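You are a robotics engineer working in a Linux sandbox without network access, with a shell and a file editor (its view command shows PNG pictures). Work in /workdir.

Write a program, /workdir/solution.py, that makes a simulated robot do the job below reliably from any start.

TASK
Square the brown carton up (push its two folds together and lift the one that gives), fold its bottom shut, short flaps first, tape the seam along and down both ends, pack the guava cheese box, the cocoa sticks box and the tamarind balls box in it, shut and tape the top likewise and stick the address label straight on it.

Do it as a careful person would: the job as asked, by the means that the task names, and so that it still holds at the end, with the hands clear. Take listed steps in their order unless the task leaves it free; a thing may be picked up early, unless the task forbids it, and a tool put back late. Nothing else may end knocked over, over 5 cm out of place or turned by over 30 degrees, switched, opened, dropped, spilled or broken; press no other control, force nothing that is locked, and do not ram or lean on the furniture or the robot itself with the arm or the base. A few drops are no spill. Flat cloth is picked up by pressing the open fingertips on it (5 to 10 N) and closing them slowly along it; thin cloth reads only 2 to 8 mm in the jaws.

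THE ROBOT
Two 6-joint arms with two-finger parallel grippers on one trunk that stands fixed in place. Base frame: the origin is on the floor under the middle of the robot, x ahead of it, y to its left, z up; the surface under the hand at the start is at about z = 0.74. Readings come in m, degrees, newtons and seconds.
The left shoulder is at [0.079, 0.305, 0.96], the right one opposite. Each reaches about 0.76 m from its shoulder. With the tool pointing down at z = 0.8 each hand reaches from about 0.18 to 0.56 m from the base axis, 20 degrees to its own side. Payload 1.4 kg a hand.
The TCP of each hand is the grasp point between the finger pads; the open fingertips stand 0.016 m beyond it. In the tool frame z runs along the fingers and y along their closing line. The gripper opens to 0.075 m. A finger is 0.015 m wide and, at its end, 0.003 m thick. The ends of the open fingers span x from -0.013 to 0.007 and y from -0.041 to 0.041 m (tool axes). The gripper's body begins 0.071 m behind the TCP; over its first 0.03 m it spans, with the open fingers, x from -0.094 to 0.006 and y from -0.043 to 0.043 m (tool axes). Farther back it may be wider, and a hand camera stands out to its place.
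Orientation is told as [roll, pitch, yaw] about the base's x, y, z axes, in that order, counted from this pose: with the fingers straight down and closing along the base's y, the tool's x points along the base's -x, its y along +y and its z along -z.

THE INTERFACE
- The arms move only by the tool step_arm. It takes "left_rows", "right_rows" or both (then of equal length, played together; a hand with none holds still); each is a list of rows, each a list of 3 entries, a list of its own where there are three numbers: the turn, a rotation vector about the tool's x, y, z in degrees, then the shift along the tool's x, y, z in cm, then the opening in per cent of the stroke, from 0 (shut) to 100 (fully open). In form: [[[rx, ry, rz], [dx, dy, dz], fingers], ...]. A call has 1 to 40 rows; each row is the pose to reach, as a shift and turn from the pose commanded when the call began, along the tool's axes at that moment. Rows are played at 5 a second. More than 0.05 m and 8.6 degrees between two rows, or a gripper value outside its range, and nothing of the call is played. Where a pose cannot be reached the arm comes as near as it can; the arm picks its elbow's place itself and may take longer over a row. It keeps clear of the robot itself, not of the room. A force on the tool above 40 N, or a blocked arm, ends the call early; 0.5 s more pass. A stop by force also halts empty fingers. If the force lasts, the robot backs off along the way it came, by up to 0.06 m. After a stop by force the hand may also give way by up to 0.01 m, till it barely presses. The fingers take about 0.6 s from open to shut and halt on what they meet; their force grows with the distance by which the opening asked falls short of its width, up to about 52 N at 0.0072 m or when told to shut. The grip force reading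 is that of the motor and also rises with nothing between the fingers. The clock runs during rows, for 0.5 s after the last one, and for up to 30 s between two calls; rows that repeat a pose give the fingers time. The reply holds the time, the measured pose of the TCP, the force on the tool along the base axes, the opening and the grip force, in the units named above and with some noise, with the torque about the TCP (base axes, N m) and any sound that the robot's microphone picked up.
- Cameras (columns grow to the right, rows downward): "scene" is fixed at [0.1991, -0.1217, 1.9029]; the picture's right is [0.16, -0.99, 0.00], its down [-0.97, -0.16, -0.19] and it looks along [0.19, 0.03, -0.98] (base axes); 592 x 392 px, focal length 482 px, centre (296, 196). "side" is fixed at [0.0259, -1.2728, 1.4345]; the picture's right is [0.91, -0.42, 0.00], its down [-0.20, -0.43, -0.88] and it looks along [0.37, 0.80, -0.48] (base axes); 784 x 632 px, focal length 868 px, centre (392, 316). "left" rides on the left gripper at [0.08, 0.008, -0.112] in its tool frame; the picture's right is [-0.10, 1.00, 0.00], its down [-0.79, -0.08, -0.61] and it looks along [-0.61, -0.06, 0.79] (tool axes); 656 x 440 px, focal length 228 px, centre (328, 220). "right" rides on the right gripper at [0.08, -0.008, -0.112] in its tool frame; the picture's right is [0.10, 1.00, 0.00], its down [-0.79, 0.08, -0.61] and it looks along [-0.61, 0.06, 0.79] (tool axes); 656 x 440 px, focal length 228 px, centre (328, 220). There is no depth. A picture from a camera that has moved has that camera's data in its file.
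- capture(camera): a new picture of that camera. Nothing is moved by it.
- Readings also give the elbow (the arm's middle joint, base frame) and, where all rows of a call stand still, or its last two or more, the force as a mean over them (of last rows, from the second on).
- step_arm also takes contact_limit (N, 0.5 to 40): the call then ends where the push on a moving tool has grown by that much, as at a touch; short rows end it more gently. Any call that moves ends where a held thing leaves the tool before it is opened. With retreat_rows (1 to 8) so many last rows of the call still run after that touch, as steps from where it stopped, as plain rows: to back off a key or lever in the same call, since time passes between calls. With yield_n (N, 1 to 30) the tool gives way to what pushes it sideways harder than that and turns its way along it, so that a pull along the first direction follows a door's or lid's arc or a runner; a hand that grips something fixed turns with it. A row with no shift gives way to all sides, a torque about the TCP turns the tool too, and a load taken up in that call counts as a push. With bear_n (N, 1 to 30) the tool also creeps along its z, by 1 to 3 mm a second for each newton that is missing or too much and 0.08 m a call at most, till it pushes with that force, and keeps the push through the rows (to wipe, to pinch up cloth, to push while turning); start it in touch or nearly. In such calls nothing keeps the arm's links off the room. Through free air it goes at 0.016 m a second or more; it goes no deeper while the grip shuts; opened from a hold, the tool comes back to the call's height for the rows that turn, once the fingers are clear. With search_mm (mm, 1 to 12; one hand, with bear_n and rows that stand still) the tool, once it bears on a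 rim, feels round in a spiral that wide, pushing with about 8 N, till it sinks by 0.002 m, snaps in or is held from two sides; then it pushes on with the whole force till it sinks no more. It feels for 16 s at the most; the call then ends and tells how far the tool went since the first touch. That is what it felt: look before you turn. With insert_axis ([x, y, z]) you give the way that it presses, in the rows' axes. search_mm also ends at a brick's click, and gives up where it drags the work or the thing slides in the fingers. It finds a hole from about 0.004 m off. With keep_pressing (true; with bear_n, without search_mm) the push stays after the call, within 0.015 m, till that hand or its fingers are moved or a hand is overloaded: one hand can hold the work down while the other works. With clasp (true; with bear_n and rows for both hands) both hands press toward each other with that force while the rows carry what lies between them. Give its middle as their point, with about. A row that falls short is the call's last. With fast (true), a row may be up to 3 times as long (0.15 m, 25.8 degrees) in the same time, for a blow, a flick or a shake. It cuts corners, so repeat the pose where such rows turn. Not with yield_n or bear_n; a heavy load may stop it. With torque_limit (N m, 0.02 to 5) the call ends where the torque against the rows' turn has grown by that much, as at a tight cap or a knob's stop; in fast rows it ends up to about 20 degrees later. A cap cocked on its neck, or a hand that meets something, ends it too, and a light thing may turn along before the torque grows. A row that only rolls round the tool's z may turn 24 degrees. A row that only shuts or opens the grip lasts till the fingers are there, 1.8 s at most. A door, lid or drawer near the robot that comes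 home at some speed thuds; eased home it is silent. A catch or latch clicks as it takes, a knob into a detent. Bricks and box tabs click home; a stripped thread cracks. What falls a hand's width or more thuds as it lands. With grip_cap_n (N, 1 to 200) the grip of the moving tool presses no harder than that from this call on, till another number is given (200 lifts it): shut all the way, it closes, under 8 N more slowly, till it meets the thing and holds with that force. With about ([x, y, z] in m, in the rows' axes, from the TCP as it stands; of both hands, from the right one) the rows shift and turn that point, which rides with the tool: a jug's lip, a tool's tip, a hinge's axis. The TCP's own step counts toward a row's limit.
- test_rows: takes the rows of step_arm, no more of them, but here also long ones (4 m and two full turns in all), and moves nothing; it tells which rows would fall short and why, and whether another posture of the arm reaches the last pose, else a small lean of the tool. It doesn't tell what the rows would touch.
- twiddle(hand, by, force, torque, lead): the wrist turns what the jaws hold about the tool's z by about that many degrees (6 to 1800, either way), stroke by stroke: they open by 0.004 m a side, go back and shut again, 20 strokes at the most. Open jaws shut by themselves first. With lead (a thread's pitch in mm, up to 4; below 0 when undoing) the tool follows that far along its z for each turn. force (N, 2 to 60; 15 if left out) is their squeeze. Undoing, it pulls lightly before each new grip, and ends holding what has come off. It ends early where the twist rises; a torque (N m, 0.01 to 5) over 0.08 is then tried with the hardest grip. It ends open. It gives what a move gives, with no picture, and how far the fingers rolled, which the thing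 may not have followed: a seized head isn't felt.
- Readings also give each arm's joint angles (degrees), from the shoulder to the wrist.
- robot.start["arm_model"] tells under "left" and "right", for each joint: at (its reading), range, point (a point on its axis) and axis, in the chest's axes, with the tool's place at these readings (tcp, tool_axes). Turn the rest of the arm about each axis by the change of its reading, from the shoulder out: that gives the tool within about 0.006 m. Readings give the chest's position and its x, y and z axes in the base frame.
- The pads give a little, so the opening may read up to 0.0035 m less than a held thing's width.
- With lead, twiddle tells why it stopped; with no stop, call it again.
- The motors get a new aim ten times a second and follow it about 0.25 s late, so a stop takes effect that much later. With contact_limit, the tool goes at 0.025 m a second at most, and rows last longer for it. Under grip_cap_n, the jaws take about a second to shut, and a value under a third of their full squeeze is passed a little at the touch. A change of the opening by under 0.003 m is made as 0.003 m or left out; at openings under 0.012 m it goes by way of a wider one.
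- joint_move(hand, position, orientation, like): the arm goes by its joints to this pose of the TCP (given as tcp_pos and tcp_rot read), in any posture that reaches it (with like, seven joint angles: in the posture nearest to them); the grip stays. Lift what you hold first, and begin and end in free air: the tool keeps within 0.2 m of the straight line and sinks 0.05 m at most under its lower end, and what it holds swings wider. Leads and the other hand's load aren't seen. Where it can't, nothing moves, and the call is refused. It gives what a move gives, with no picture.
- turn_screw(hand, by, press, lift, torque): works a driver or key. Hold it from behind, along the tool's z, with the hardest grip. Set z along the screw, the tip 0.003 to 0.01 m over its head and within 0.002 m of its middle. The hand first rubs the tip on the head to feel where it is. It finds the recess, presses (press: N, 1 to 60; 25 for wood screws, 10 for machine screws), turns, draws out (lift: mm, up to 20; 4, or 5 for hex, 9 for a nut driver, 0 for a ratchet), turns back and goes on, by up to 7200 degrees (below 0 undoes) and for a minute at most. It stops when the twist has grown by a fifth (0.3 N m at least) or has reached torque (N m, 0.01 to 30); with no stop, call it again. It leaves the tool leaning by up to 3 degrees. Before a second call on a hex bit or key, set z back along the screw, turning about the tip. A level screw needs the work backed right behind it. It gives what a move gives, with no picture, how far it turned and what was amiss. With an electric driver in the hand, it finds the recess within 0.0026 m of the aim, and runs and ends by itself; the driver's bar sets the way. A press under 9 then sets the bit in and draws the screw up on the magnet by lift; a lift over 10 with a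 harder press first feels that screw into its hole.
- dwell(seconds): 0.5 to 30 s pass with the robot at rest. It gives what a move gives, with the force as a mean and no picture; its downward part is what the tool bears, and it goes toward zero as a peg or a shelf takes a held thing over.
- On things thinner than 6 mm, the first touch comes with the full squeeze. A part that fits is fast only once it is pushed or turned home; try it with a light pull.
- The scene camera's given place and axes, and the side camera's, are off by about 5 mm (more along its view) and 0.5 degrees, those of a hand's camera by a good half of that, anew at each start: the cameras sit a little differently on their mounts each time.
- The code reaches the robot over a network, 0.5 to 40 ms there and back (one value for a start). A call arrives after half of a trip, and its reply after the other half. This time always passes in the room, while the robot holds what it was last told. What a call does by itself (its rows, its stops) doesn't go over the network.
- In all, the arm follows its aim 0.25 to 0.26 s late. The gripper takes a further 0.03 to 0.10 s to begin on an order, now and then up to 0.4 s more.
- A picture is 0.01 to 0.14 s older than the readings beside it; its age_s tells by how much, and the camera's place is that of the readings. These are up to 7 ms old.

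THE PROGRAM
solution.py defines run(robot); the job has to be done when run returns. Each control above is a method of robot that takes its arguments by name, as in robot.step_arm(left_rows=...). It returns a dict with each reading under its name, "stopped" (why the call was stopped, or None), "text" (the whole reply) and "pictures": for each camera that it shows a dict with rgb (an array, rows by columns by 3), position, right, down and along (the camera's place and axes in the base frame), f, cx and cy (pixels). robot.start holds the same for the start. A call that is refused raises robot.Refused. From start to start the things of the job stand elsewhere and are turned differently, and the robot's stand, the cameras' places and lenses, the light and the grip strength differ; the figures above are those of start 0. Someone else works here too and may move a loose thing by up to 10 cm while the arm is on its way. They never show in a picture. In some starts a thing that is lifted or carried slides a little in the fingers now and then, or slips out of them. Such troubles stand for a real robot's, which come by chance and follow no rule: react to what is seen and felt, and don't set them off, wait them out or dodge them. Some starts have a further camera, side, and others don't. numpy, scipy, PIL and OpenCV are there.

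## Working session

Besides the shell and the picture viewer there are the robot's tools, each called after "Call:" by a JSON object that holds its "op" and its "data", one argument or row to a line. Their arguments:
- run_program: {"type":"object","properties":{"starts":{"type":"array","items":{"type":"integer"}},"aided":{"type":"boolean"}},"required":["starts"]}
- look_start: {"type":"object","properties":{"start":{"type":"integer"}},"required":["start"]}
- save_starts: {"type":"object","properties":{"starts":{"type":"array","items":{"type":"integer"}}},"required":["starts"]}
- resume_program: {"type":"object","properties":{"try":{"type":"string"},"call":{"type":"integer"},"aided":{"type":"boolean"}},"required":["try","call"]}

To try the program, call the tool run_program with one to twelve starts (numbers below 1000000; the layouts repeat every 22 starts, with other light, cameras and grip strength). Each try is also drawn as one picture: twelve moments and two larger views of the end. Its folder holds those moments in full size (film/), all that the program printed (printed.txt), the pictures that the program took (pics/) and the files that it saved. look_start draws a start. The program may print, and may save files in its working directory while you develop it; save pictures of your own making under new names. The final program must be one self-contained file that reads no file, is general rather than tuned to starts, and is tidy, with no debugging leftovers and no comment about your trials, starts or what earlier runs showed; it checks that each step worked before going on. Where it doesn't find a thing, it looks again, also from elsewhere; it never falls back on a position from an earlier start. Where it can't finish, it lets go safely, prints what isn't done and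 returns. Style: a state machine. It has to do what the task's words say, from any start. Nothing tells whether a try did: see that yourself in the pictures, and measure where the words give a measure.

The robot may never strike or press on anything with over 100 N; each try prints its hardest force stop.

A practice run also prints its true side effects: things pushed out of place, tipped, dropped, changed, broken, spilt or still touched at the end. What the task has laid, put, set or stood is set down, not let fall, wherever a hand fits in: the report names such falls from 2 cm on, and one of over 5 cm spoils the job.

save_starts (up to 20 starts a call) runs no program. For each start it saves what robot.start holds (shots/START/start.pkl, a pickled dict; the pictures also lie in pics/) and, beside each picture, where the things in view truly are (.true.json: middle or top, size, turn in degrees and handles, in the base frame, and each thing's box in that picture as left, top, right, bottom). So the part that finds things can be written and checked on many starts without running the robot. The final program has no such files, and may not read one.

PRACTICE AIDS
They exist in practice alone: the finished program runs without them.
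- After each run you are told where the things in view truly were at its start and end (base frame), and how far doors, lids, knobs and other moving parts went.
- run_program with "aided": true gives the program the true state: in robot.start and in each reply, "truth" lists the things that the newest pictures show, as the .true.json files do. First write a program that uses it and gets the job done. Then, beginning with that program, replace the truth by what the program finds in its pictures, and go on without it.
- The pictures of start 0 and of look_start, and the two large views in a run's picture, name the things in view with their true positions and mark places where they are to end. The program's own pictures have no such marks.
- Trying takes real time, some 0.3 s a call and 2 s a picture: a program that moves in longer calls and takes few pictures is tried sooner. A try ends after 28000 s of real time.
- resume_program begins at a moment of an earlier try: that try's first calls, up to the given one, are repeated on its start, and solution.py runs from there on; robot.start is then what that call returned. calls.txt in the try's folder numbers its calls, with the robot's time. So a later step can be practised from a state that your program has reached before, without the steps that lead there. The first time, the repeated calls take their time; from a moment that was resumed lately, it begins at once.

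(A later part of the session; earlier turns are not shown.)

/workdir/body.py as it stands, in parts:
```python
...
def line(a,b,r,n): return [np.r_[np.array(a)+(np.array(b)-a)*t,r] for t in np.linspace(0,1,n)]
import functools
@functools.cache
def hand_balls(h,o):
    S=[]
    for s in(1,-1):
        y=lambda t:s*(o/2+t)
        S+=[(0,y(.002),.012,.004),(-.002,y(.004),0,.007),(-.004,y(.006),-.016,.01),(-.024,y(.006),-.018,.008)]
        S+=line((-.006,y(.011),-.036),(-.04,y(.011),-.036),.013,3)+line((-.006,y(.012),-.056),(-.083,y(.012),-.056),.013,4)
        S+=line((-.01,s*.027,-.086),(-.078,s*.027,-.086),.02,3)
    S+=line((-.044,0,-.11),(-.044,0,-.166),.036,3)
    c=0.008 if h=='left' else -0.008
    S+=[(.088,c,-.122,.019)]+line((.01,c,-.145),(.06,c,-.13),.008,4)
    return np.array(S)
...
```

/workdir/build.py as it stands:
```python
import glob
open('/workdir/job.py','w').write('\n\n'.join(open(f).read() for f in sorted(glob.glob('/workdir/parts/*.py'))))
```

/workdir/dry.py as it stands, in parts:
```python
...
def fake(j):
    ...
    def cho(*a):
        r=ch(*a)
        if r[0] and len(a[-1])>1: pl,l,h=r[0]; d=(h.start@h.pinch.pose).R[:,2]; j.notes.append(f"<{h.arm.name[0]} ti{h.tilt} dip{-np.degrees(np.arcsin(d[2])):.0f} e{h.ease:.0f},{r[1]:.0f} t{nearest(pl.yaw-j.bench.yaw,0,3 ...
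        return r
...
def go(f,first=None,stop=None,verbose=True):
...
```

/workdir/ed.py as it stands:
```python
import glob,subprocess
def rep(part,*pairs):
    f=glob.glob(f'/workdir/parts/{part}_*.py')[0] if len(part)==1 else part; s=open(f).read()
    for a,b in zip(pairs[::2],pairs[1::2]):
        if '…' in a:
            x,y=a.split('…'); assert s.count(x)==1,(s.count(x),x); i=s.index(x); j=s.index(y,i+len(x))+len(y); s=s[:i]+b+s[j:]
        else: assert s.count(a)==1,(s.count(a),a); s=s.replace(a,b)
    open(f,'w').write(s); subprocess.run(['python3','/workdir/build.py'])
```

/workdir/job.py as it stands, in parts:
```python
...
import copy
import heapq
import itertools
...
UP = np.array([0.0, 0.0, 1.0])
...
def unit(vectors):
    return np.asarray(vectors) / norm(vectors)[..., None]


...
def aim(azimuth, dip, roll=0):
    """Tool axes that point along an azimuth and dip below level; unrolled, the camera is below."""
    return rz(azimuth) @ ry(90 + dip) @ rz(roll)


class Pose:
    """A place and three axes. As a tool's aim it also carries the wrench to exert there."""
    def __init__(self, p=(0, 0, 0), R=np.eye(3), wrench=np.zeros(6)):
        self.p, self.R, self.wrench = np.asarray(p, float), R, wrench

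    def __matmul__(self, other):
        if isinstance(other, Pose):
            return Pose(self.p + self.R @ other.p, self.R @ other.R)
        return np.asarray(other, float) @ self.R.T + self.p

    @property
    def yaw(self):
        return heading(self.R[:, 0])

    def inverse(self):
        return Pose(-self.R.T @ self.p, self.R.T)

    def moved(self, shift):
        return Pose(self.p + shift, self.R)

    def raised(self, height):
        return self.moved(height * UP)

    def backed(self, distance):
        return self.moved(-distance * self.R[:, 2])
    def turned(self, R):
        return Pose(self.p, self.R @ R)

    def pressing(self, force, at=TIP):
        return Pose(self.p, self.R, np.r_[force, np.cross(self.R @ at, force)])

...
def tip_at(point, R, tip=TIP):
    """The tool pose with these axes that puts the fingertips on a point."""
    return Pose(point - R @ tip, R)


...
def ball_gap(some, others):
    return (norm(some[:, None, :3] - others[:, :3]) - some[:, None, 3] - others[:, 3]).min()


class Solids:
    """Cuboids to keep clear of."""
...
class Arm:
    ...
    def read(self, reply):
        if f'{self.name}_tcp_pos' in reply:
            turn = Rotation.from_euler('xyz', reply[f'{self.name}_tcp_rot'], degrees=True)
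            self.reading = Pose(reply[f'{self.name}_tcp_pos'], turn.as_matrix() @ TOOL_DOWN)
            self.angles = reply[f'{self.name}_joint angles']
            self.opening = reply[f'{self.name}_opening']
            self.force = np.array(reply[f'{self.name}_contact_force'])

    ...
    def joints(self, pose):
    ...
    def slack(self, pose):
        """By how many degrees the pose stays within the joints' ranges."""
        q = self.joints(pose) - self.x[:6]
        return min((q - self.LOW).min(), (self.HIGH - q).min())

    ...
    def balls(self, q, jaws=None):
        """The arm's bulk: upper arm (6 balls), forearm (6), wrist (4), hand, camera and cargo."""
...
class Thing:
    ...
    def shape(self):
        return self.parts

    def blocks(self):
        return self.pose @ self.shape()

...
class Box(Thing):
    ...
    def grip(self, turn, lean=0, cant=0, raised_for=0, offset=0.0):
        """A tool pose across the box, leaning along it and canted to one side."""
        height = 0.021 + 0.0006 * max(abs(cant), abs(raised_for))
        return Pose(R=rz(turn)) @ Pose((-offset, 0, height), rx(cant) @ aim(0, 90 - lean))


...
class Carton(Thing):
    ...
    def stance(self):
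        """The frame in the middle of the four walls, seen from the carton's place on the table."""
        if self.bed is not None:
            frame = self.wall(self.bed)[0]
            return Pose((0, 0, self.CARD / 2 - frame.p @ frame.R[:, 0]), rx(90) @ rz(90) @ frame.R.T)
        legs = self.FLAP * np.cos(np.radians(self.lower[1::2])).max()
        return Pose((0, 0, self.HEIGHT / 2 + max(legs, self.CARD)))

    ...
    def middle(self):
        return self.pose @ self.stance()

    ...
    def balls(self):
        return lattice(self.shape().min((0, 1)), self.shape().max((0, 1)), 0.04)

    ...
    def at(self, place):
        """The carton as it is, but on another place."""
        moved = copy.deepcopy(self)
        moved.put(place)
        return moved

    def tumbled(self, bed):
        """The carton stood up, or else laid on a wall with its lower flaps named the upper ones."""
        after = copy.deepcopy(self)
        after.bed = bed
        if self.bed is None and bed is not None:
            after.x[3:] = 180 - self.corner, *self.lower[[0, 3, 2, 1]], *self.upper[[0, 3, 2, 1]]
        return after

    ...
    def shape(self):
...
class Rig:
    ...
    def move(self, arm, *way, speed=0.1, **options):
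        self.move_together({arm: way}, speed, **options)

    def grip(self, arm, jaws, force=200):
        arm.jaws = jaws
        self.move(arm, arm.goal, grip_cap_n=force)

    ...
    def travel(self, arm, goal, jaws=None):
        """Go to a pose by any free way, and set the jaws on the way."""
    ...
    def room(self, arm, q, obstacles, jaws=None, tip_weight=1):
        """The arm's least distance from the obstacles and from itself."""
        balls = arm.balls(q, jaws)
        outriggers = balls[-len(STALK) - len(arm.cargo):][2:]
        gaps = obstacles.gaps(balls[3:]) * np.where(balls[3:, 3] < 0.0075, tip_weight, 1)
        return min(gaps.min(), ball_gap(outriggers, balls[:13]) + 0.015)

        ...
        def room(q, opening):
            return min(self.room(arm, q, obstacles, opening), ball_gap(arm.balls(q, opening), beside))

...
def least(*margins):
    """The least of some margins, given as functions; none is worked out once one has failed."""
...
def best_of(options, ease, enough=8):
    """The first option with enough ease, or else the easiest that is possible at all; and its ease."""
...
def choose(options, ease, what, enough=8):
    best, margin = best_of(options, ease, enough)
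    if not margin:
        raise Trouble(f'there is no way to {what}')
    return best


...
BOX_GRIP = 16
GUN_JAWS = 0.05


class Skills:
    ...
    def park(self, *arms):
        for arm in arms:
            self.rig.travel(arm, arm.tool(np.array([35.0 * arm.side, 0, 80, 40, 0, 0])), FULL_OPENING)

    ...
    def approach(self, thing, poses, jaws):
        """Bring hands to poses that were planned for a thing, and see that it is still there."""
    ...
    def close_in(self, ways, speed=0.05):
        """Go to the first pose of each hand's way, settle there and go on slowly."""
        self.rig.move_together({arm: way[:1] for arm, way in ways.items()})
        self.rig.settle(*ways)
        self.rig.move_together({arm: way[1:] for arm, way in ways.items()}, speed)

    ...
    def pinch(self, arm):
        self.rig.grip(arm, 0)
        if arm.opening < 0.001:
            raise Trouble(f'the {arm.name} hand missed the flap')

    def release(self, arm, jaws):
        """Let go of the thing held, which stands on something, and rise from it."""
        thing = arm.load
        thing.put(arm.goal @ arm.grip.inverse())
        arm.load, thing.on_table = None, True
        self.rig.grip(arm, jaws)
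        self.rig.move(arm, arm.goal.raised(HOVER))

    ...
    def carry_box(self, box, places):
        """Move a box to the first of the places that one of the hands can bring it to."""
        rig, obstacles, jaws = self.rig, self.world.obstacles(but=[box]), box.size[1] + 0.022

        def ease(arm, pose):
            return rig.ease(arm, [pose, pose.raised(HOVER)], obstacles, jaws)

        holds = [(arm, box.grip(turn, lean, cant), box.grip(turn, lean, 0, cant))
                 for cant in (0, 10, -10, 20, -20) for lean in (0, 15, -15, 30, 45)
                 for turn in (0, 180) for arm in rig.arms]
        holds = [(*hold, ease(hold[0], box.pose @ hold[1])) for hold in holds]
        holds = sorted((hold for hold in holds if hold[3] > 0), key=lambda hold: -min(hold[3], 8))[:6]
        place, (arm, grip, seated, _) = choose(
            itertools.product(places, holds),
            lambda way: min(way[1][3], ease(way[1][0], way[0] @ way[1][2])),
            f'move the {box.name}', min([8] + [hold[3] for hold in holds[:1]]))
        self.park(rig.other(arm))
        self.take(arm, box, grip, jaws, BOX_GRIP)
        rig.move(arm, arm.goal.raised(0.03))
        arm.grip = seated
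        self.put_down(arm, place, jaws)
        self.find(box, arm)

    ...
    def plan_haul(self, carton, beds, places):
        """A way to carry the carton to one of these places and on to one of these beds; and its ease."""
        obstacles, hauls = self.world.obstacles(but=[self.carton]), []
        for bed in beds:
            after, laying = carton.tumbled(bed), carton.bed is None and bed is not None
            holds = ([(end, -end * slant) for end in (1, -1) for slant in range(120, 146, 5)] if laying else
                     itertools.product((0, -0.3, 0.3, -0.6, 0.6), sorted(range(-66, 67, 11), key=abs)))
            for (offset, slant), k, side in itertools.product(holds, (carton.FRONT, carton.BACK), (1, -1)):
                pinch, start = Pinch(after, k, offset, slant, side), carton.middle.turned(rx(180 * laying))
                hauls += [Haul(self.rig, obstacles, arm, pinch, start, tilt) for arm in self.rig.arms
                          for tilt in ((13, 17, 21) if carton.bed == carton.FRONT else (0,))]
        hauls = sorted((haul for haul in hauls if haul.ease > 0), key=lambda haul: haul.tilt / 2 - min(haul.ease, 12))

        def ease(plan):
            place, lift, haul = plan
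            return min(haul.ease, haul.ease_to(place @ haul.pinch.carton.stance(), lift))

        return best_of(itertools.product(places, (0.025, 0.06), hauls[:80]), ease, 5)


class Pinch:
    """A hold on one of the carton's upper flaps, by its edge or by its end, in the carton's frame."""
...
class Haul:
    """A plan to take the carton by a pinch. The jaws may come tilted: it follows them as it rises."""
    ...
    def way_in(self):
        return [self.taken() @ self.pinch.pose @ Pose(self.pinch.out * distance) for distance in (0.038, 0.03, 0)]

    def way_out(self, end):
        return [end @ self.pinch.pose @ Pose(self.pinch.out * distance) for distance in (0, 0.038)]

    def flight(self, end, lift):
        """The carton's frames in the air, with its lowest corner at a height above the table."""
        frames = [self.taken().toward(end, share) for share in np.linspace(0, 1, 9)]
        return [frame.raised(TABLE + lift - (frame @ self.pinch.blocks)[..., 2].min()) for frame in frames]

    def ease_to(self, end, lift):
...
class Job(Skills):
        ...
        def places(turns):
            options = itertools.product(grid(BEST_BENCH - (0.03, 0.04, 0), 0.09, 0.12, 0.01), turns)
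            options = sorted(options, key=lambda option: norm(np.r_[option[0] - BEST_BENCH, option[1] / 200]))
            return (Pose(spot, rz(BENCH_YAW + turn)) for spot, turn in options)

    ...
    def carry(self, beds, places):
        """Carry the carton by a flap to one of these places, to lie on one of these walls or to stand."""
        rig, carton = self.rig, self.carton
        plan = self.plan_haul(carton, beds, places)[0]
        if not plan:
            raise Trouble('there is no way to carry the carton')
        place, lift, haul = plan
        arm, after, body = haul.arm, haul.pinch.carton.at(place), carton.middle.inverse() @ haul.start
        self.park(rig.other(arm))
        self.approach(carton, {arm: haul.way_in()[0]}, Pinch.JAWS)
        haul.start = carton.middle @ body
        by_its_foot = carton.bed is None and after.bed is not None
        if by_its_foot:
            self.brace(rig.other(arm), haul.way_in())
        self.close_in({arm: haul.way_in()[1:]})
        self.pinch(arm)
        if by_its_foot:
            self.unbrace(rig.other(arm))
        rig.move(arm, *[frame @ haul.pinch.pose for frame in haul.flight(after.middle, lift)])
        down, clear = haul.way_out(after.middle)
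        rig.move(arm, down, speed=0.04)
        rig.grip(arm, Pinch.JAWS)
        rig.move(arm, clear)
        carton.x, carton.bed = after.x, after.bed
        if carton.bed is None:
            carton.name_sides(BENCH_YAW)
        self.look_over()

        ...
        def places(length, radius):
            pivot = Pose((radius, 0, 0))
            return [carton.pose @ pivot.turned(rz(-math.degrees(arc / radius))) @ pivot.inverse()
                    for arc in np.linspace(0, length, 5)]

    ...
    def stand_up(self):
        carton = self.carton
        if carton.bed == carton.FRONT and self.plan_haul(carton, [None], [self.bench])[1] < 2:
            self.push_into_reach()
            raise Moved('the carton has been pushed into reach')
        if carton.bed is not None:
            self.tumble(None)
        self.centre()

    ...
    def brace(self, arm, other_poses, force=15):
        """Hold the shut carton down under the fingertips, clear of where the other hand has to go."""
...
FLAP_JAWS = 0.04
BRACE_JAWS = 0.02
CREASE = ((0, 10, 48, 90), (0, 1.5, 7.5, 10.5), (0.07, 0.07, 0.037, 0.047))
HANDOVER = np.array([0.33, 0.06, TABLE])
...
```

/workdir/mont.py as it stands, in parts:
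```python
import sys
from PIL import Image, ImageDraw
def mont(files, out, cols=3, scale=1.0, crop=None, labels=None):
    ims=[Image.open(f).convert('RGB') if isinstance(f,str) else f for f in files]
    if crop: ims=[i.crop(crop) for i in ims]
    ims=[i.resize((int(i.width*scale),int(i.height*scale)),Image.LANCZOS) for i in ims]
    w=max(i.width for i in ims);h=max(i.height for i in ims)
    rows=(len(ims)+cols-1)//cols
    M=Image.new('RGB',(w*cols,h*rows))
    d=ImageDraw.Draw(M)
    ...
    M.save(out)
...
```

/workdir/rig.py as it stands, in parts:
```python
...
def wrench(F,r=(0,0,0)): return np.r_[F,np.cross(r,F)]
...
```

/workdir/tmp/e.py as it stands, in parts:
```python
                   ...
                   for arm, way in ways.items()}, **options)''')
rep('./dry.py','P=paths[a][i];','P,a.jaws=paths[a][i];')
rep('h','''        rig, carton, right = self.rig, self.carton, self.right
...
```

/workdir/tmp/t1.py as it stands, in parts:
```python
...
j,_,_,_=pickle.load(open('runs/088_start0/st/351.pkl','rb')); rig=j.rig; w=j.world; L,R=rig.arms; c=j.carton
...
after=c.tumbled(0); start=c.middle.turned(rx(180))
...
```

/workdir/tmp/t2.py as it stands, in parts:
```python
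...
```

```bash
cd /workdir && python3 - <<'E'
from ed import rep
rep('g','''for slant in range(120, 146, 5)] if''','''for slant in (132, 134, 130)] if''',
'''        def ease(plan):
            place, lift, haul = plan…ease, 5)
''','''        @functools.cache
        def sequel(after, place):
            return math.inf if after.bed is None else self.plan_haul(after.at(place), [None], places[:24])[1]

        def ease(plan):
            place, lift, haul = plan
            return least(lambda: haul.ease + 6, lambda: haul.ease_to(place @ haul.pinch.carton.stance(), lift),
                         lambda: sequel(haul.pinch.carton, place))

        return best_of(itertools.product(places, (0.025, 0.06), hauls[:80]), ease)
''')
rep('a','import heapq','import functools\nimport heapq')
rep('h','[self.bench])[1] < 2','[self.bench])[1] < 4')
rep('./dry.py','if r[0] and len(a[-1])>1:','if r[0] and len(a[-1])>24:')
E
python3 dry.py runs/086_start0/st/259.pkl 'tape the bottom' look;  STEP="carry:3" ./R 088_start0 351 'lay the carton on its end' look
```

```text
59
0.42,-0.13,-94
0.40,-0.10,-94
221s
<r ti0 dip44 e6,8 t-120 b0 l2>
<l ti0 dip55 e7,8 t-120 b0 l2>
  tape the bottom: cpu 1 sim 114
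  put the tape gun down: cpu 0 sim 12
  lay the carton on its end: cpu 3 sim 41
  stand it on its bottom: cpu 1 sim 54
/workdir/runs/088_start0/st/351.pkl
```

```bash
cd /workdir && python3 - <<'E'
from ed import rep
rep('g','haul.ease + 6,','haul.ease,','hauls[:80]), ease)','hauls[:80]), ease, min([8] + [haul.ease for haul in hauls[:1]]))')
rep('h','[self.bench])[1] < 4','[self.bench])[1] < 2')
E
python3 dry.py runs/088_start0/st/351.pkl 'lay the carton on its end' look
```

```text
51
0.42,-0.13,-94
0.40,-0.10,-94
73s
<r ti0 dip44 e6,6 t-120 b6 l2>
<l ti0 dip66 e12,12 t-180 b0 l2>
  lay the carton on its end: cpu 8 sim 41
  stand it on its bottom: cpu 1 sim 32
```

Call:
{"op": "resume_program", "data": {
  "try": "088_start0",
  "call": 351,
  "aided": true
}}

```text
start 0: the program ran to its end; ended at 589 s after 33 calls; force stops 0; side effects: none; picture: runs/090_start0/film.png
truly, at the start (base frame, m): brown carton middle [0.417, -0.239, 0.742], turned -63.0 degrees; guava cheese box middle [0.467, -0.025, 0.756], turned -93.0 degrees; brown carton inside top [0.377, -0.259, 0.813], turned -63.0 degrees; cocoa sticks box middle [0.634, -0.162, 0.758], turned -8.0 degrees; tamarind balls box middle [0.324, -0.055, 0.759], turned 12.0 degrees; address label middle [0.603, 0.012, 0.815], turned -104.0 degrees; brown carton left bottom flap middle [0.327, -0.245, 0.748], turned to 0.0 degrees (shut 90.0, open 0.0); brown carton front bottom flap middle [0.34, -0.278, 0.742], turned to 0.0 degrees (shut 90.0, open 0.0); brown carton left wall middle [0.401, -0.207, 0.748], turned to 2.0 degrees (shut 90.0, open 0.0); brown carton back bottom flap middle [0.405, -0.403, 0.751], turned to 0.0 degrees (shut 90.0, open 0.0); brown carton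 right bottom flap middle [0.424, -0.432, 0.744], turned to -0.0 degrees (shut 90.0, open 0.0); brown carton back wall middle [0.481, -0.363, 0.751], turned to 178.0 degrees (shut 90.0, open 0.0); brown carton left top flap middle [0.474, -0.17, 0.748], turned to 0.0 degrees (shut 90.0, open 0.0); brown carton front top flap middle [0.493, -0.199, 0.742], turned to 0.0 degrees (shut 90.0, open 0.0); brown carton back top flap middle [0.558, -0.323, 0.751], turned to 0.0 degrees (shut 90.0, open 0.0); brown carton right top flap middle [0.571, -0.356, 0.744], turned to -0.0 degrees (shut 90.0, open 0.0)
truly, at the end (base frame, m): brown carton middle [0.417, -0.172, 0.849], turned 130.0 degrees; guava cheese box middle [0.513, 0.13, 0.756], turned -90.0 degrees; brown carton inside top [0.337, -0.146, 0.848], turned 130.0 degrees; cocoa sticks box middle [0.634, -0.162, 0.758], turned -8.0 degrees; tamarind balls box middle [0.333, 0.127, 0.759], turned -91.0 degrees; address label middle [0.603, 0.012, 0.815], turned -104.0 degrees; brown carton right wall middle [0.37, -0.117, 0.955], turned to 89.8 degrees (shut 90.0, open 0.0); brown carton right bottom flap middle [0.335, -0.147, 0.92], turned to 89.9 degrees (shut 90.0, open 0.0); brown carton right top flap middle [0.433, -0.064, 0.952], turned to 6.1 degrees (shut 90.0, open 0.0); brown carton front bottom flap middle [0.356, -0.178, 0.849], turned to 90.2 degrees (shut 90.0, open 0.0); brown carton back bottom flap middle [0.309, -0.123, 0.849], turned to 90.2 degrees (shut 90.0, open 0.0); brown carton back wall middle [0.324, -0.063, 0.848], turned to 90.2 degrees (shut 90.0, open 0.0); brown carton back top flap middle [0.389, -0.006, 0.848], turned to -1.4 degrees (shut 90.0, open 0.0); brown carton front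 top flap middle [0.483, -0.116, 0.849], turned to 1.0 degrees (shut 90.0, open 0.0); brown carton left bottom flap middle [0.335, -0.148, 0.777], turned to 89.9 degrees (shut 90.0, open 0.0); brown carton left top flap middle [0.434, -0.064, 0.742], turned to 1.2 degrees (shut 90.0, open 0.0)
truly, parts that move: brown carton left bottom flap turns from 90 (shut) to 0 (open) degrees: 0 at the start, 0 to 90 on the way, 89.9 at the end; brown carton front bottom flap turns from 90 (shut) to 0 (open) degrees: 0 at the start, 0 to 90.4 on the way, 90.2 at the end; brown carton left wall turns from 90 (shut) to 0 (open) degrees: 2 at the start, 2 to 89.8 on the way, 89.8 at the end; brown carton back bottom flap turns from 90 (shut) to 0 (open) degrees: 0 at the start, 0 to 90.3 on the way, 90.2 at the end; brown carton right bottom flap turns from 90 (shut) to 0 (open) degrees: -0 at the start, -0 to 90 on the way, 89.9 at the end; brown carton back wall turns from 90 (shut) to 0 (open) degrees: 178 at the start, 90.2 to 178 on the way, 90.2 at the end; brown carton left top flap turns from 90 (shut) to 0 (open) degrees: 0 at the start, 0 to 1.2 on the way, 1.2 at the end; brown carton front top flap turns from 90 (shut) to 0 (open) degrees: 0 at the start, -0.9 to 1 on the way, 1 at the end
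```

```bash
cd /workdir && ./G; ./M 090_0:p
```

```text
== runs/090_start0
[351] t=531 lay the carton on its end
 [355] brown 0.75 [0.422 -0.145] -92.7 | mid [0.424 -0.148 0.862] yaw -93.0 wall 89.8 botLFRB 90 90 90 90 top nan -0 0 2
 [367] peek carry:1674/3 mid [0.402 -0.14 0.931] yaw -67.0 wall 89.8 botLFRB 90 90 90 90 top nan 1 17 -0 l err [-2 1 -1] F [3 1 2] r err [2 -1 0] F [-10 2 -2]
 [369] peek carry:1674/6 mid [0.373 -0.135 0.929] yaw -38.0 wall 89.8 botLFRB 90 90 90 90 top nan 1 17 -0 l err [-1 0 -2] F [2 0 1] r err [1 0 1] F [11 1 2]
 [371] peek carry:1674/9 mid [0.346 -0.134 0.868] yaw 29.0 wall 89.8 botLFRB 90 90 90 90 top nan 1 16 -0 l err [-1 0 -2] F [2 2 2] r err [-2 -0 -0] F [6 3 0]
 [373] peek carry:1676/1 mid [0.349 -0.134 0.849] yaw 71.0 wall 89.8 botLFRB 90 90 90 90 top nan 1 10 -3 l err [-1 0 -2] F [1 0 1] r err [0 2 5] F [2 1 10]
 [376] peek carry:1678/1 mid [0.361 -0.133 0.861] yaw -67.0 wall 89.8 botLFRB 90 90 90 90 top nan 1 6 -2 l err [-1 0 -2] F [2 1 1] r err [-1 -0 -1] F [1 0 -3]
 [382] brown 0.82 [0.367 -0.115] 131.8 | mid [0.371 -0.117 0.849] yaw 130.0 wall 89.8 botLFRB 90 90 90 90 top nan 1 6 -1
 shape 0.90 [0.367 -0.115] 131 90 -3 -0 6 0 90 89 90 90
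[382] t=588 stand it on its bottom
 TROUBLE: there is no way to carry the carton ['stand_up:1728', 'tumble:1693', 'carry:1661']
 [384] peek trouble mid [0.371 -0.117 0.849] yaw 130.0 wall 89.8 botLFRB 90 90 90 90 top 1 1 6 -1 l err [1 0 0] F [1 -1 2] r err [1 -0 -0] F [-2 0 -5]
[384] t=588 end
```

View /workdir/tmp/a.png

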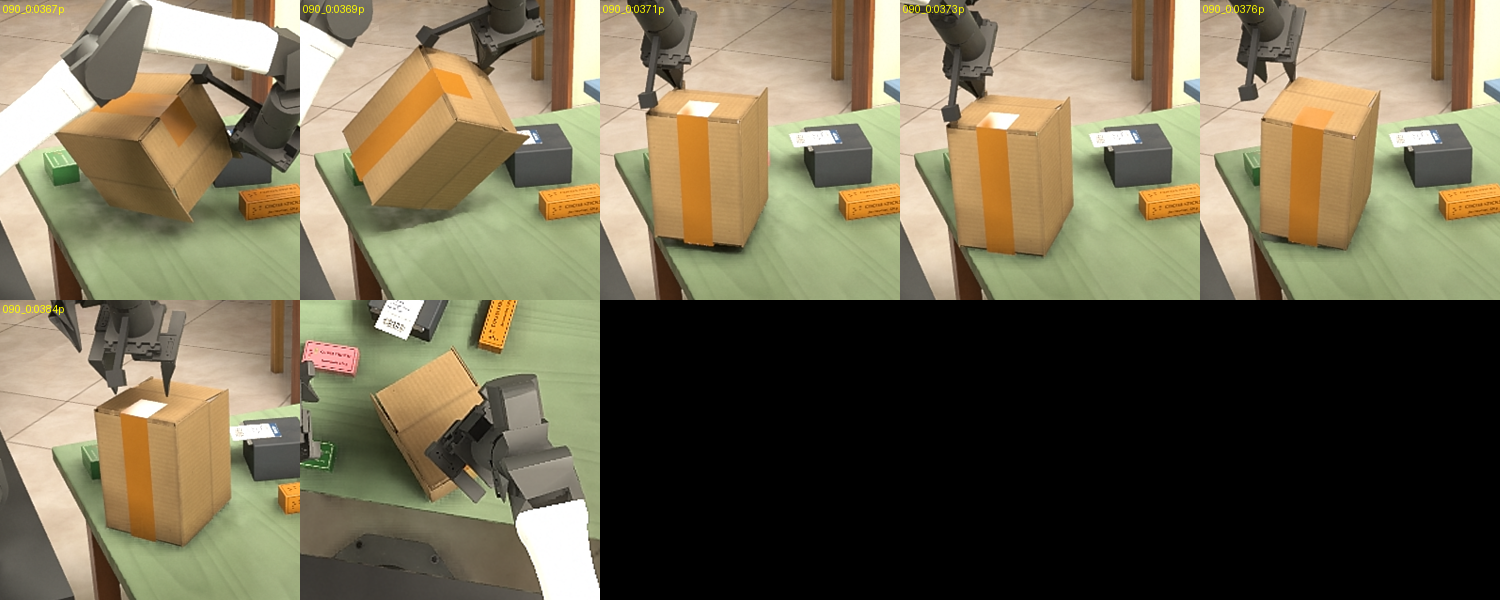

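```bash
cd /workdir && python3 - <<'E'
from mont import mont
import glob
fs=sorted(glob.glob('runs/090_start0/pics/*side.png')); print(fs)
mont(fs[-5:-1],'tmp/a.png',4,2.2,(230,110,430,380))
E
```

```text
['runs/090_start0/pics/418_side.png', 'runs/090_start0/pics/421_side.png', 'runs/090_start0/pics/423_side.png', 'runs/090_start0/pics/425_side.png', 'runs/090_start0/pics/428_side.png', 'runs/090_start0/pics/435_side.png']
```

View /workdir/tmp/a.png

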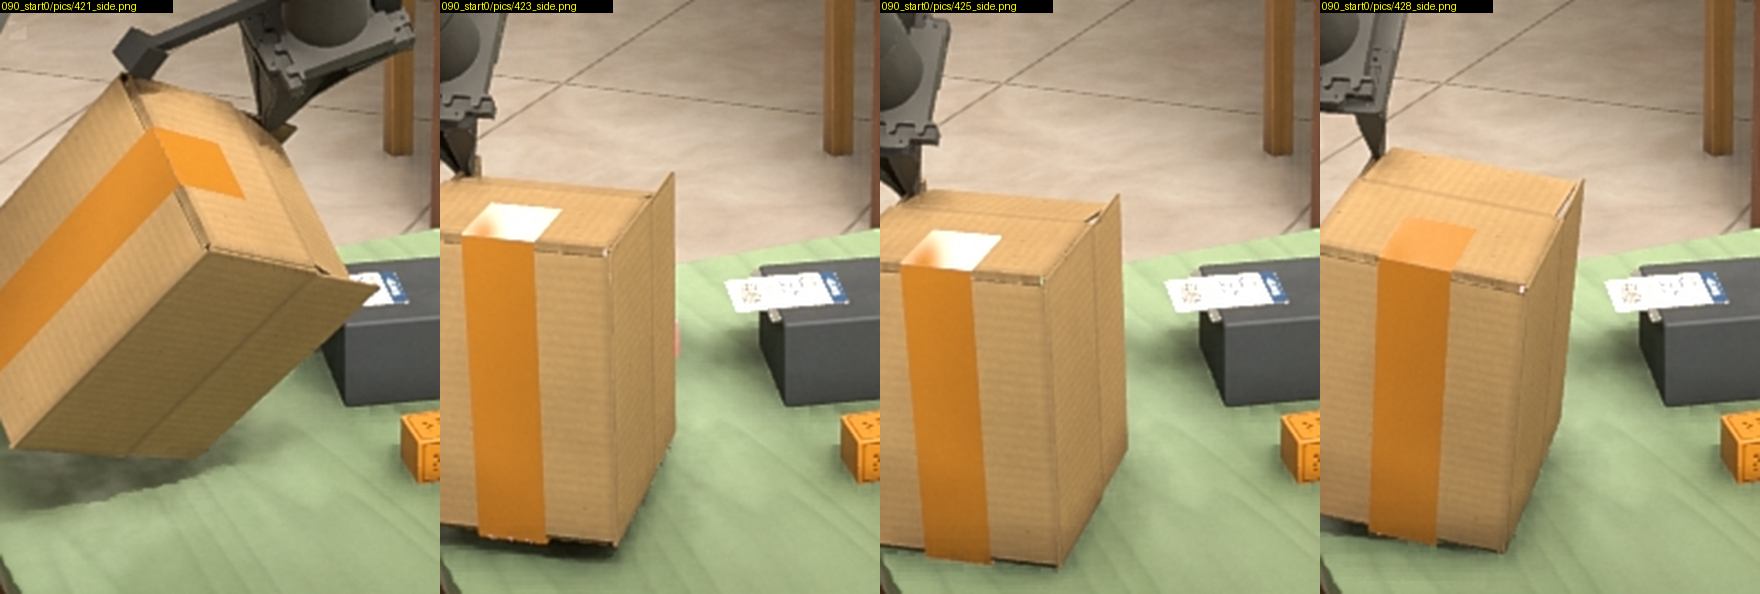

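```bash
cd /workdir && cat > tmp/t4.py <<'E'
__name__='x'; exec(open('tmp/t2.py').read())
start=c.middle.turned(rx(180)); after=c.tumbled(0)
H=[Haul(rig,O,R,Pinch(after,k,end,-end*134,side),start,0) for k,end,side in ((1,-1,1),(3,1,-1))]
for dx,dy in ((0,0),(0,-0.06)):
  for t in (115,240,255):
    pl=j.bench@Pose((dx,dy,0),rz(t)); a=after.at(pl); S=np.vstack([R.balls(R.joints(p),0.012) for p in H[1].way_out(a.middle)]); res=[]; C=Solids(a.blocks())
    for x,y,az,el,roll in itertools.product((-0.04,0,0.04),(-0.03,0,0.03),range(-150,10,15),(35,45,55,65),(-90,-45,0,45,90)):
        p=tip_at(pl@(x,y,0.217),aim(az,el,roll))
        if L.slack(p)<6: continue
        q=L.joints(p); B=L.balls(q,0.02)
        if rig.room(L,q,O,0.02)<0.005 or C.gap(B[-6:])<0.01: continue
        res.append((round(ball_gap(B,S)*1000),x,y,az,el,roll))
    res.sort(reverse=True); print(dx,dy,t,len(res),res[0],res[20],res[100],next(r for r in res if r[1]==0))
E
python3 tmp/t4.py
```

```text
[  0.421  -0.141 -92.402  89.547  90.     90.     90.     90.      0.16    2.095  -0.275   0.652]
0 0 115 903 (66, 0.04, 0.03, -90, 35, -90) (31, 0, 0.03, -90, 45, -90) (5, 0, 0.03, -90, 35, 45) (49, 0, 0.03, -90, 35, -90)
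0 0 240 875 (90, 0.04, 0.03, -60, 35, 90) (70, 0.04, 0, -45, 45, -90) (48, 0, 0.03, -45, 35, 90) (55, 0, 0.03, -60, 35, 90)
0 0 255 874 (77, 0.04, 0.03, -60, 35, 90) (65, 0.04, 0.03, -45, 35, 90) (36, 0, -0.03, -60, 35, 90) (44, 0, 0, -45, 35, 90)
0 -0.06 115 1179 (62, 0.04, 0.03, -105, 35, -90) (34, 0.04, -0.03, -105, 35, -45) (5, 0.04, 0.03, -75, 55, 90) (40, 0, 0.03, -75, 35, -90)
0 -0.06 240 1143 (90, 0.04, 0.03, -60, 35, 90) (71, 0.04, -0.03, -45, 35, 45) (51, 0.04, 0, -75, 35, 0) (55, 0, 0.03, -45, 35, 90)
0 -0.06 255 1141 (81, 0.04, 0.03, -45, 35, 90) (68, 0.04, -0.03, -60, 35, 45) (37, 0.04, 0.03, -60, 35, -90) (53, 0, 0.03, -45, 35, 90)
```

```bash
cd /workdir && python3 - <<'E'
from ed import rep
rep('h','''        self.park(rig.other(arm))
        self.approach(carton, {arm: haul.way_in()[0]}…        rig.move(arm, clear)
''','''        helper = rig.other(arm)
        self.park(helper)
        self.approach(carton, {arm: haul.way_in()[0]}, Pinch.JAWS)
        haul.start = carton.middle @ body
        ready, taken = haul.way_in()[1:]
        if haul.pinch.by_end:
            self.brace(helper, [ready, taken])
            taken = taken.pressing(3 * unit(taken.p - ready.p))
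        self.close_in({arm: [ready, taken]})
        self.pinch(arm)
        self.unbrace(helper)
        rig.move(arm, *[frame @ haul.pinch.pose for frame in haul.flight(after.middle, lift)])
        down, clear = haul.way_out(after.middle)
        rig.move(arm, down, speed=0.04)
        carton.x, carton.bed = after.x, after.bed
        if haul.pinch.by_end:
            self.brace(helper, [down, clear])
        rig.grip(arm, 0.014 if haul.pinch.by_end else Pinch.JAWS)
        rig.move(arm, clear)
        self.unbrace(helper)
''','''        carton.x, carton.bed = after.x, after.bed
        if carton.bed is None:''','''        if carton.bed is None:''',
'''    def brace(self…        self.park(arm)

''','')
rep('g','''    def release(self''','''    def brace(self, arm, other_poses):
        """Hold the carton down by its shut upper side, clear of where the other hand has to go."""
        rig, other, obstacles, roof = self.rig, self.rig.other(arm), self.world.obstacles(), self.carton.roof
        beside = np.vstack([other.balls(other.joints(pose)) for pose in other_poses])

        def ease(pose):
            return least(lambda: rig.ease(arm, [pose.raised(0.012)], obstacles, BRACE_JAWS) - 8,
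                         lambda: 1000 * ball_gap(arm.balls(arm.joints(pose), BRACE_JAWS), beside))

        pose = choose((tip_at(roof @ (arm.side * x, y, 0), aim(arm.side * azimuth, dip, arm.side * roll))
                       for y in (0, -0.03, 0.03) for x in (-0.01, -0.04, 0.04) for roll in (-40, -20, -60, 45)
                       for azimuth in range(-30, -106, -15) for dip in (56, 62, 48, 40)), ease, 'hold the carton down', 22)
        rig.travel(arm, pose.raised(0.03), BRACE_JAWS)
        rig.move(arm, pose, pose.pressing(-15 * UP), speed=0.05)

    def unbrace(self, arm):
        if arm.goal.wrench.any():
            self.rig.move(arm, arm.goal.raised(0), arm.goal.raised(0.03))
            self.park(arm)

    def release(self''','''GUN_JAWS = 0.05
''','''GUN_JAWS = 0.05
BRACE_JAWS = 0.02
''','''        if abs(slant) < 90:…        self.pose = flap''','''        self.by_end = abs(slant) > 90
        if self.by_end:
            tip, self.out = (0, offset * (width - self.DEPTH), 0.043), offset * axes[1]
            touched.append(3 * ((k - offset) % 4) + 1)
        else:
            tip, self.out = (0, offset * width, carton.FLAP - self.DEPTH), UP / axes[2, 2]
        self.pose = flap''')
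rep('h','BRACE_JAWS = 0.02\n','')
rep('c','''    @property
    def base(self):''','''    @property
    def roof(self):
        """The frame over the carton's place, as high as its walls reach."""
        return self.pose.raised(self.shape()[::3, :, 2].max())

    @property
    def base(self):''')
E
python3 dry.py runs/086_start0/st/259.pkl 'tape the bottom' look;  STEP="carry:5" ./R 088_start0 351 'lay the carton on its end' look
```

```text
59
0.42,-0.13,-94
0.40,-0.10,-94
216s
<r ti0 dip44 e6,6 t-120 b6 l2>
<l ti0 dip66 e12,12 t-180 b0 l2>
  tape the bottom: cpu 1 sim 114
  put the tape gun down: cpu 0 sim 12
  lay the carton on its end: cpu 9 sim 58
  stand it on its bottom: cpu 1 sim 32
/workdir/runs/088_start0/st/351.pkl
```

Call:
{"op": "resume_program", "data": {
  "try": "088_start0",
  "call": 351,
  "aided": true
}}

```text
start 0: the program ran to its end; ended at 643 s after 59 calls; force stops 0; side effects: none; picture: runs/091_start0/film.png
truly, at the start (base frame, m): brown carton middle [0.417, -0.239, 0.742], turned -63.0 degrees; guava cheese box middle [0.467, -0.025, 0.756], turned -93.0 degrees; brown carton inside top [0.377, -0.259, 0.813], turned -63.0 degrees; cocoa sticks box middle [0.634, -0.162, 0.758], turned -8.0 degrees; tamarind balls box middle [0.324, -0.055, 0.759], turned 12.0 degrees; address label middle [0.603, 0.012, 0.815], turned -104.0 degrees; brown carton left bottom flap middle [0.327, -0.245, 0.748], turned to 0.0 degrees (shut 90.0, open 0.0); brown carton front bottom flap middle [0.34, -0.278, 0.742], turned to 0.0 degrees (shut 90.0, open 0.0); brown carton left wall middle [0.401, -0.207, 0.748], turned to 2.0 degrees (shut 90.0, open 0.0); brown carton back bottom flap middle [0.405, -0.403, 0.751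], turned to 0.0 degrees (shut 90.0, open 0.0); brown carton right bottom flap middle [0.424, -0.432, 0.744], turned to -0.0 degrees (shut 90.0, open 0.0); brown carton back wall middle [0.481, -0.363, 0.751], turned to 178.0 degrees (shut 90.0, open 0.0); brown carton left top flap middle [0.474, -0.17, 0.748], turned to 0.0 degrees (shut 90.0, open 0.0); brown carton front top flap middle [0.493, -0.199, 0.742], turned to 0.0 degrees (shut 90.0, open 0.0); brown carton back top flap middle [0.558, -0.323, 0.751], turned to 0.0 degrees (shut 90.0, open 0.0); brown carton right top flap middle [0.571, -0.356, 0.744], turned to -0.0 degrees (shut 90.0, open 0.0)
truly, at the end (base frame, m): brown carton middle [0.348, -0.129, 0.792], turned 86.0 degrees; guava cheese box middle [0.513, 0.13, 0.756], turned -90.0 degrees; brown carton inside top [0.419, -0.134, 0.748], turned 86.0 degrees; cocoa sticks box middle [0.634, -0.162, 0.758], turned -8.0 degrees; tamarind balls box middle [0.333, 0.127, 0.759], turned -91.0 degrees; address label middle [0.603, 0.012, 0.815], turned -104.0 degrees; brown carton right top flap middle [0.426, -0.034, 0.874], turned to 11.2 degrees (shut 90.0, open 0.0); brown carton left top flap middle [0.412, -0.24, 0.875], turned to 0.9 degrees (shut 90.0, open 0.0); brown carton front top flap middle [0.348, -0.129, 0.879], turned to 0.8 degrees (shut 90.0, open 0.0); brown carton back top flap middle [0.491, -0.138, 0.879], turned to -1.0 degrees (shut 90.0, open 0.0); brown carton right wall middle [0.427, -0.027, 0.792], turned to 89.8 degrees (shut 90.0, open 0.0); brown carton left wall middle [0.412, -0.24, 0.792], turned to 89.8 degrees (shut 90.0, open 0.0); brown carton back wall middle [0.491, -0.138, 0.792], turned to 90.2 degrees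 (shut 90.0, open 0.0); brown carton right bottom flap middle [0.424, -0.063, 0.746], turned to 89.8 degrees (shut 90.0, open 0.0); brown carton left bottom flap middle [0.414, -0.205, 0.746], turned to 89.8 degrees (shut 90.0, open 0.0); brown carton front bottom flap middle [0.383, -0.131, 0.742], turned to 90.2 degrees (shut 90.0, open 0.0)
truly, parts that move: brown carton left bottom flap turns from 90 (shut) to 0 (open) degrees: 0 at the start, 0 to 90 on the way, 89.8 at the end; brown carton front bottom flap turns from 90 (shut) to 0 (open) degrees: 0 at the start, 0 to 90.4 on the way, 90.2 at the end; brown carton left wall turns from 90 (shut) to 0 (open) degrees: 2 at the start, 2 to 89.8 on the way, 89.8 at the end; brown carton back bottom flap turns from 90 (shut) to 0 (open) degrees: 0 at the start, 0 to 90.3 on the way, 90.2 at the end; brown carton right bottom flap turns from 90 (shut) to 0 (open) degrees: -0 at the start, -0 to 90 on the way, 89.8 at the end; brown carton back wall turns from 90 (shut) to 0 (open) degrees: 178 at the start, 90.2 to 178 on the way, 90.2 at the end; brown carton left top flap turns from 90 (shut) to 0 (open) degrees: 0 at the start, 0 to 0.9 on the way, 0.9 at the end; brown carton front top flap turns from 90 (shut) to 0 (open) degrees: 0 at the start, -0.7 to 0.8 on the way, 0.8 at the end
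```

```bash
cd /workdir && ./G; ./M 091_0:p
```

```text
== runs/091_start0
[351] t=531 lay the carton on its end
 [355] brown 0.74 [0.423 -0.145] -92.7 | mid [0.424 -0.148 0.862] yaw -93.0 wall 89.8 botLFRB 90 90 90 90 top nan -0 0 2
 [367] peek carry:1702/5 mid [0.387 -0.137 0.935] yaw -48.0 wall 89.8 botLFRB 90 90 90 90 top nan 1 24 1 l err [-2 1 -2] F [2 1 0] r err [1 0 -1] F [6 0 0]
 [369] peek carry:1702/9 mid [0.349 -0.132 0.87 ] yaw 25.0 wall 89.8 botLFRB 90 90 90 90 top nan 1 23 -0 l err [-2 0 -1] F [2 1 1] r err [-3 -0 -1] F [4 2 1]
 [371] peek carry:1704/1 mid [0.35 -0.131 0.849] yaw 10.0 wall 89.8 botLFRB 90 90 90 90 top nan 1 19 -2 l err [-2 0 -1] F [2 1 0] r err [-1 1 3] F [0 -0 4]
 [377] peek carry:1709/1 mid [0.35 -0.13 0.849] yaw 119.0 wall 89.8 botLFRB 90 90 90 90 top nan 1 12 -1 l err [7 -6 4] F [-4 3 17] r err [-1 2 0] F [0 0 -2]
 [386] brown 0.78 [0.346 -0.128] 144.4 | mid [0.349 -0.13 0.849] yaw 143.0 wall 89.8 botLFRB 90 90 90 90 top nan 1 11 -1
 shape 0.86 [0.346 -0.129] 144 90 -3 -0 5 1 90 92 90 90
[386] t=606 stand it on its bottom
 [391] brown 0.93 [0.345 -0.128] 143.9 | mid [0.35 -0.13 0.849] yaw 143.0 wall 89.8 botLFRB nan 90 90 90 top 1 1 11 -1
 [397] peek carry:1702/5 mid [0.387 -0.131 0.896] yaw 131.0 wall 89.8 botLFRB 90 90 90 90 top 1 1 11 -1 l err [-0 2 -1] F [7 -3 0] r err [-0 1 1] F [-2 -0 -1]
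 [399] peek carry:1702/9 mid [0.419 -0.133 0.817] yaw 86.0 wall 89.8 botLFRB 90 90 90 90 top 1 1 11 -2 l err [-0 2 -3] F [2 -1 -2] r err [-0 1 1] F [-1 1 -1]
 [401] peek carry:1704/1 mid [0.418 -0.134 0.797] yaw 86.0 wall 89.8 botLFRB 90 90 90 90 top 1 1 11 -2 l err [-1 2 1] F [2 -1 2] r err [-0 1 1] F [-2 0 -1]
 [404] peek carry:1709/1 mid [0.419 -0.134 0.792] yaw 86.0 wall 89.8 botLFRB nan 90 90 90 top 1 1 11 -1 l err [0 0 -1] F [-2 -2 -2] r err [-0 1 1] F [-1 0 -1]
 [410] brown 0.86 [0.417 -0.132] -93.7 | mid [0.419 -0.134 0.792] yaw 86.0 wall 89.8 botLFRB 90 90 90 nan top 1 1 11 -1
 shape 0.89 [0.416 -0.13 ] -94 89 6 2 0 0 90 89 90 92
[410] t=643 end
```

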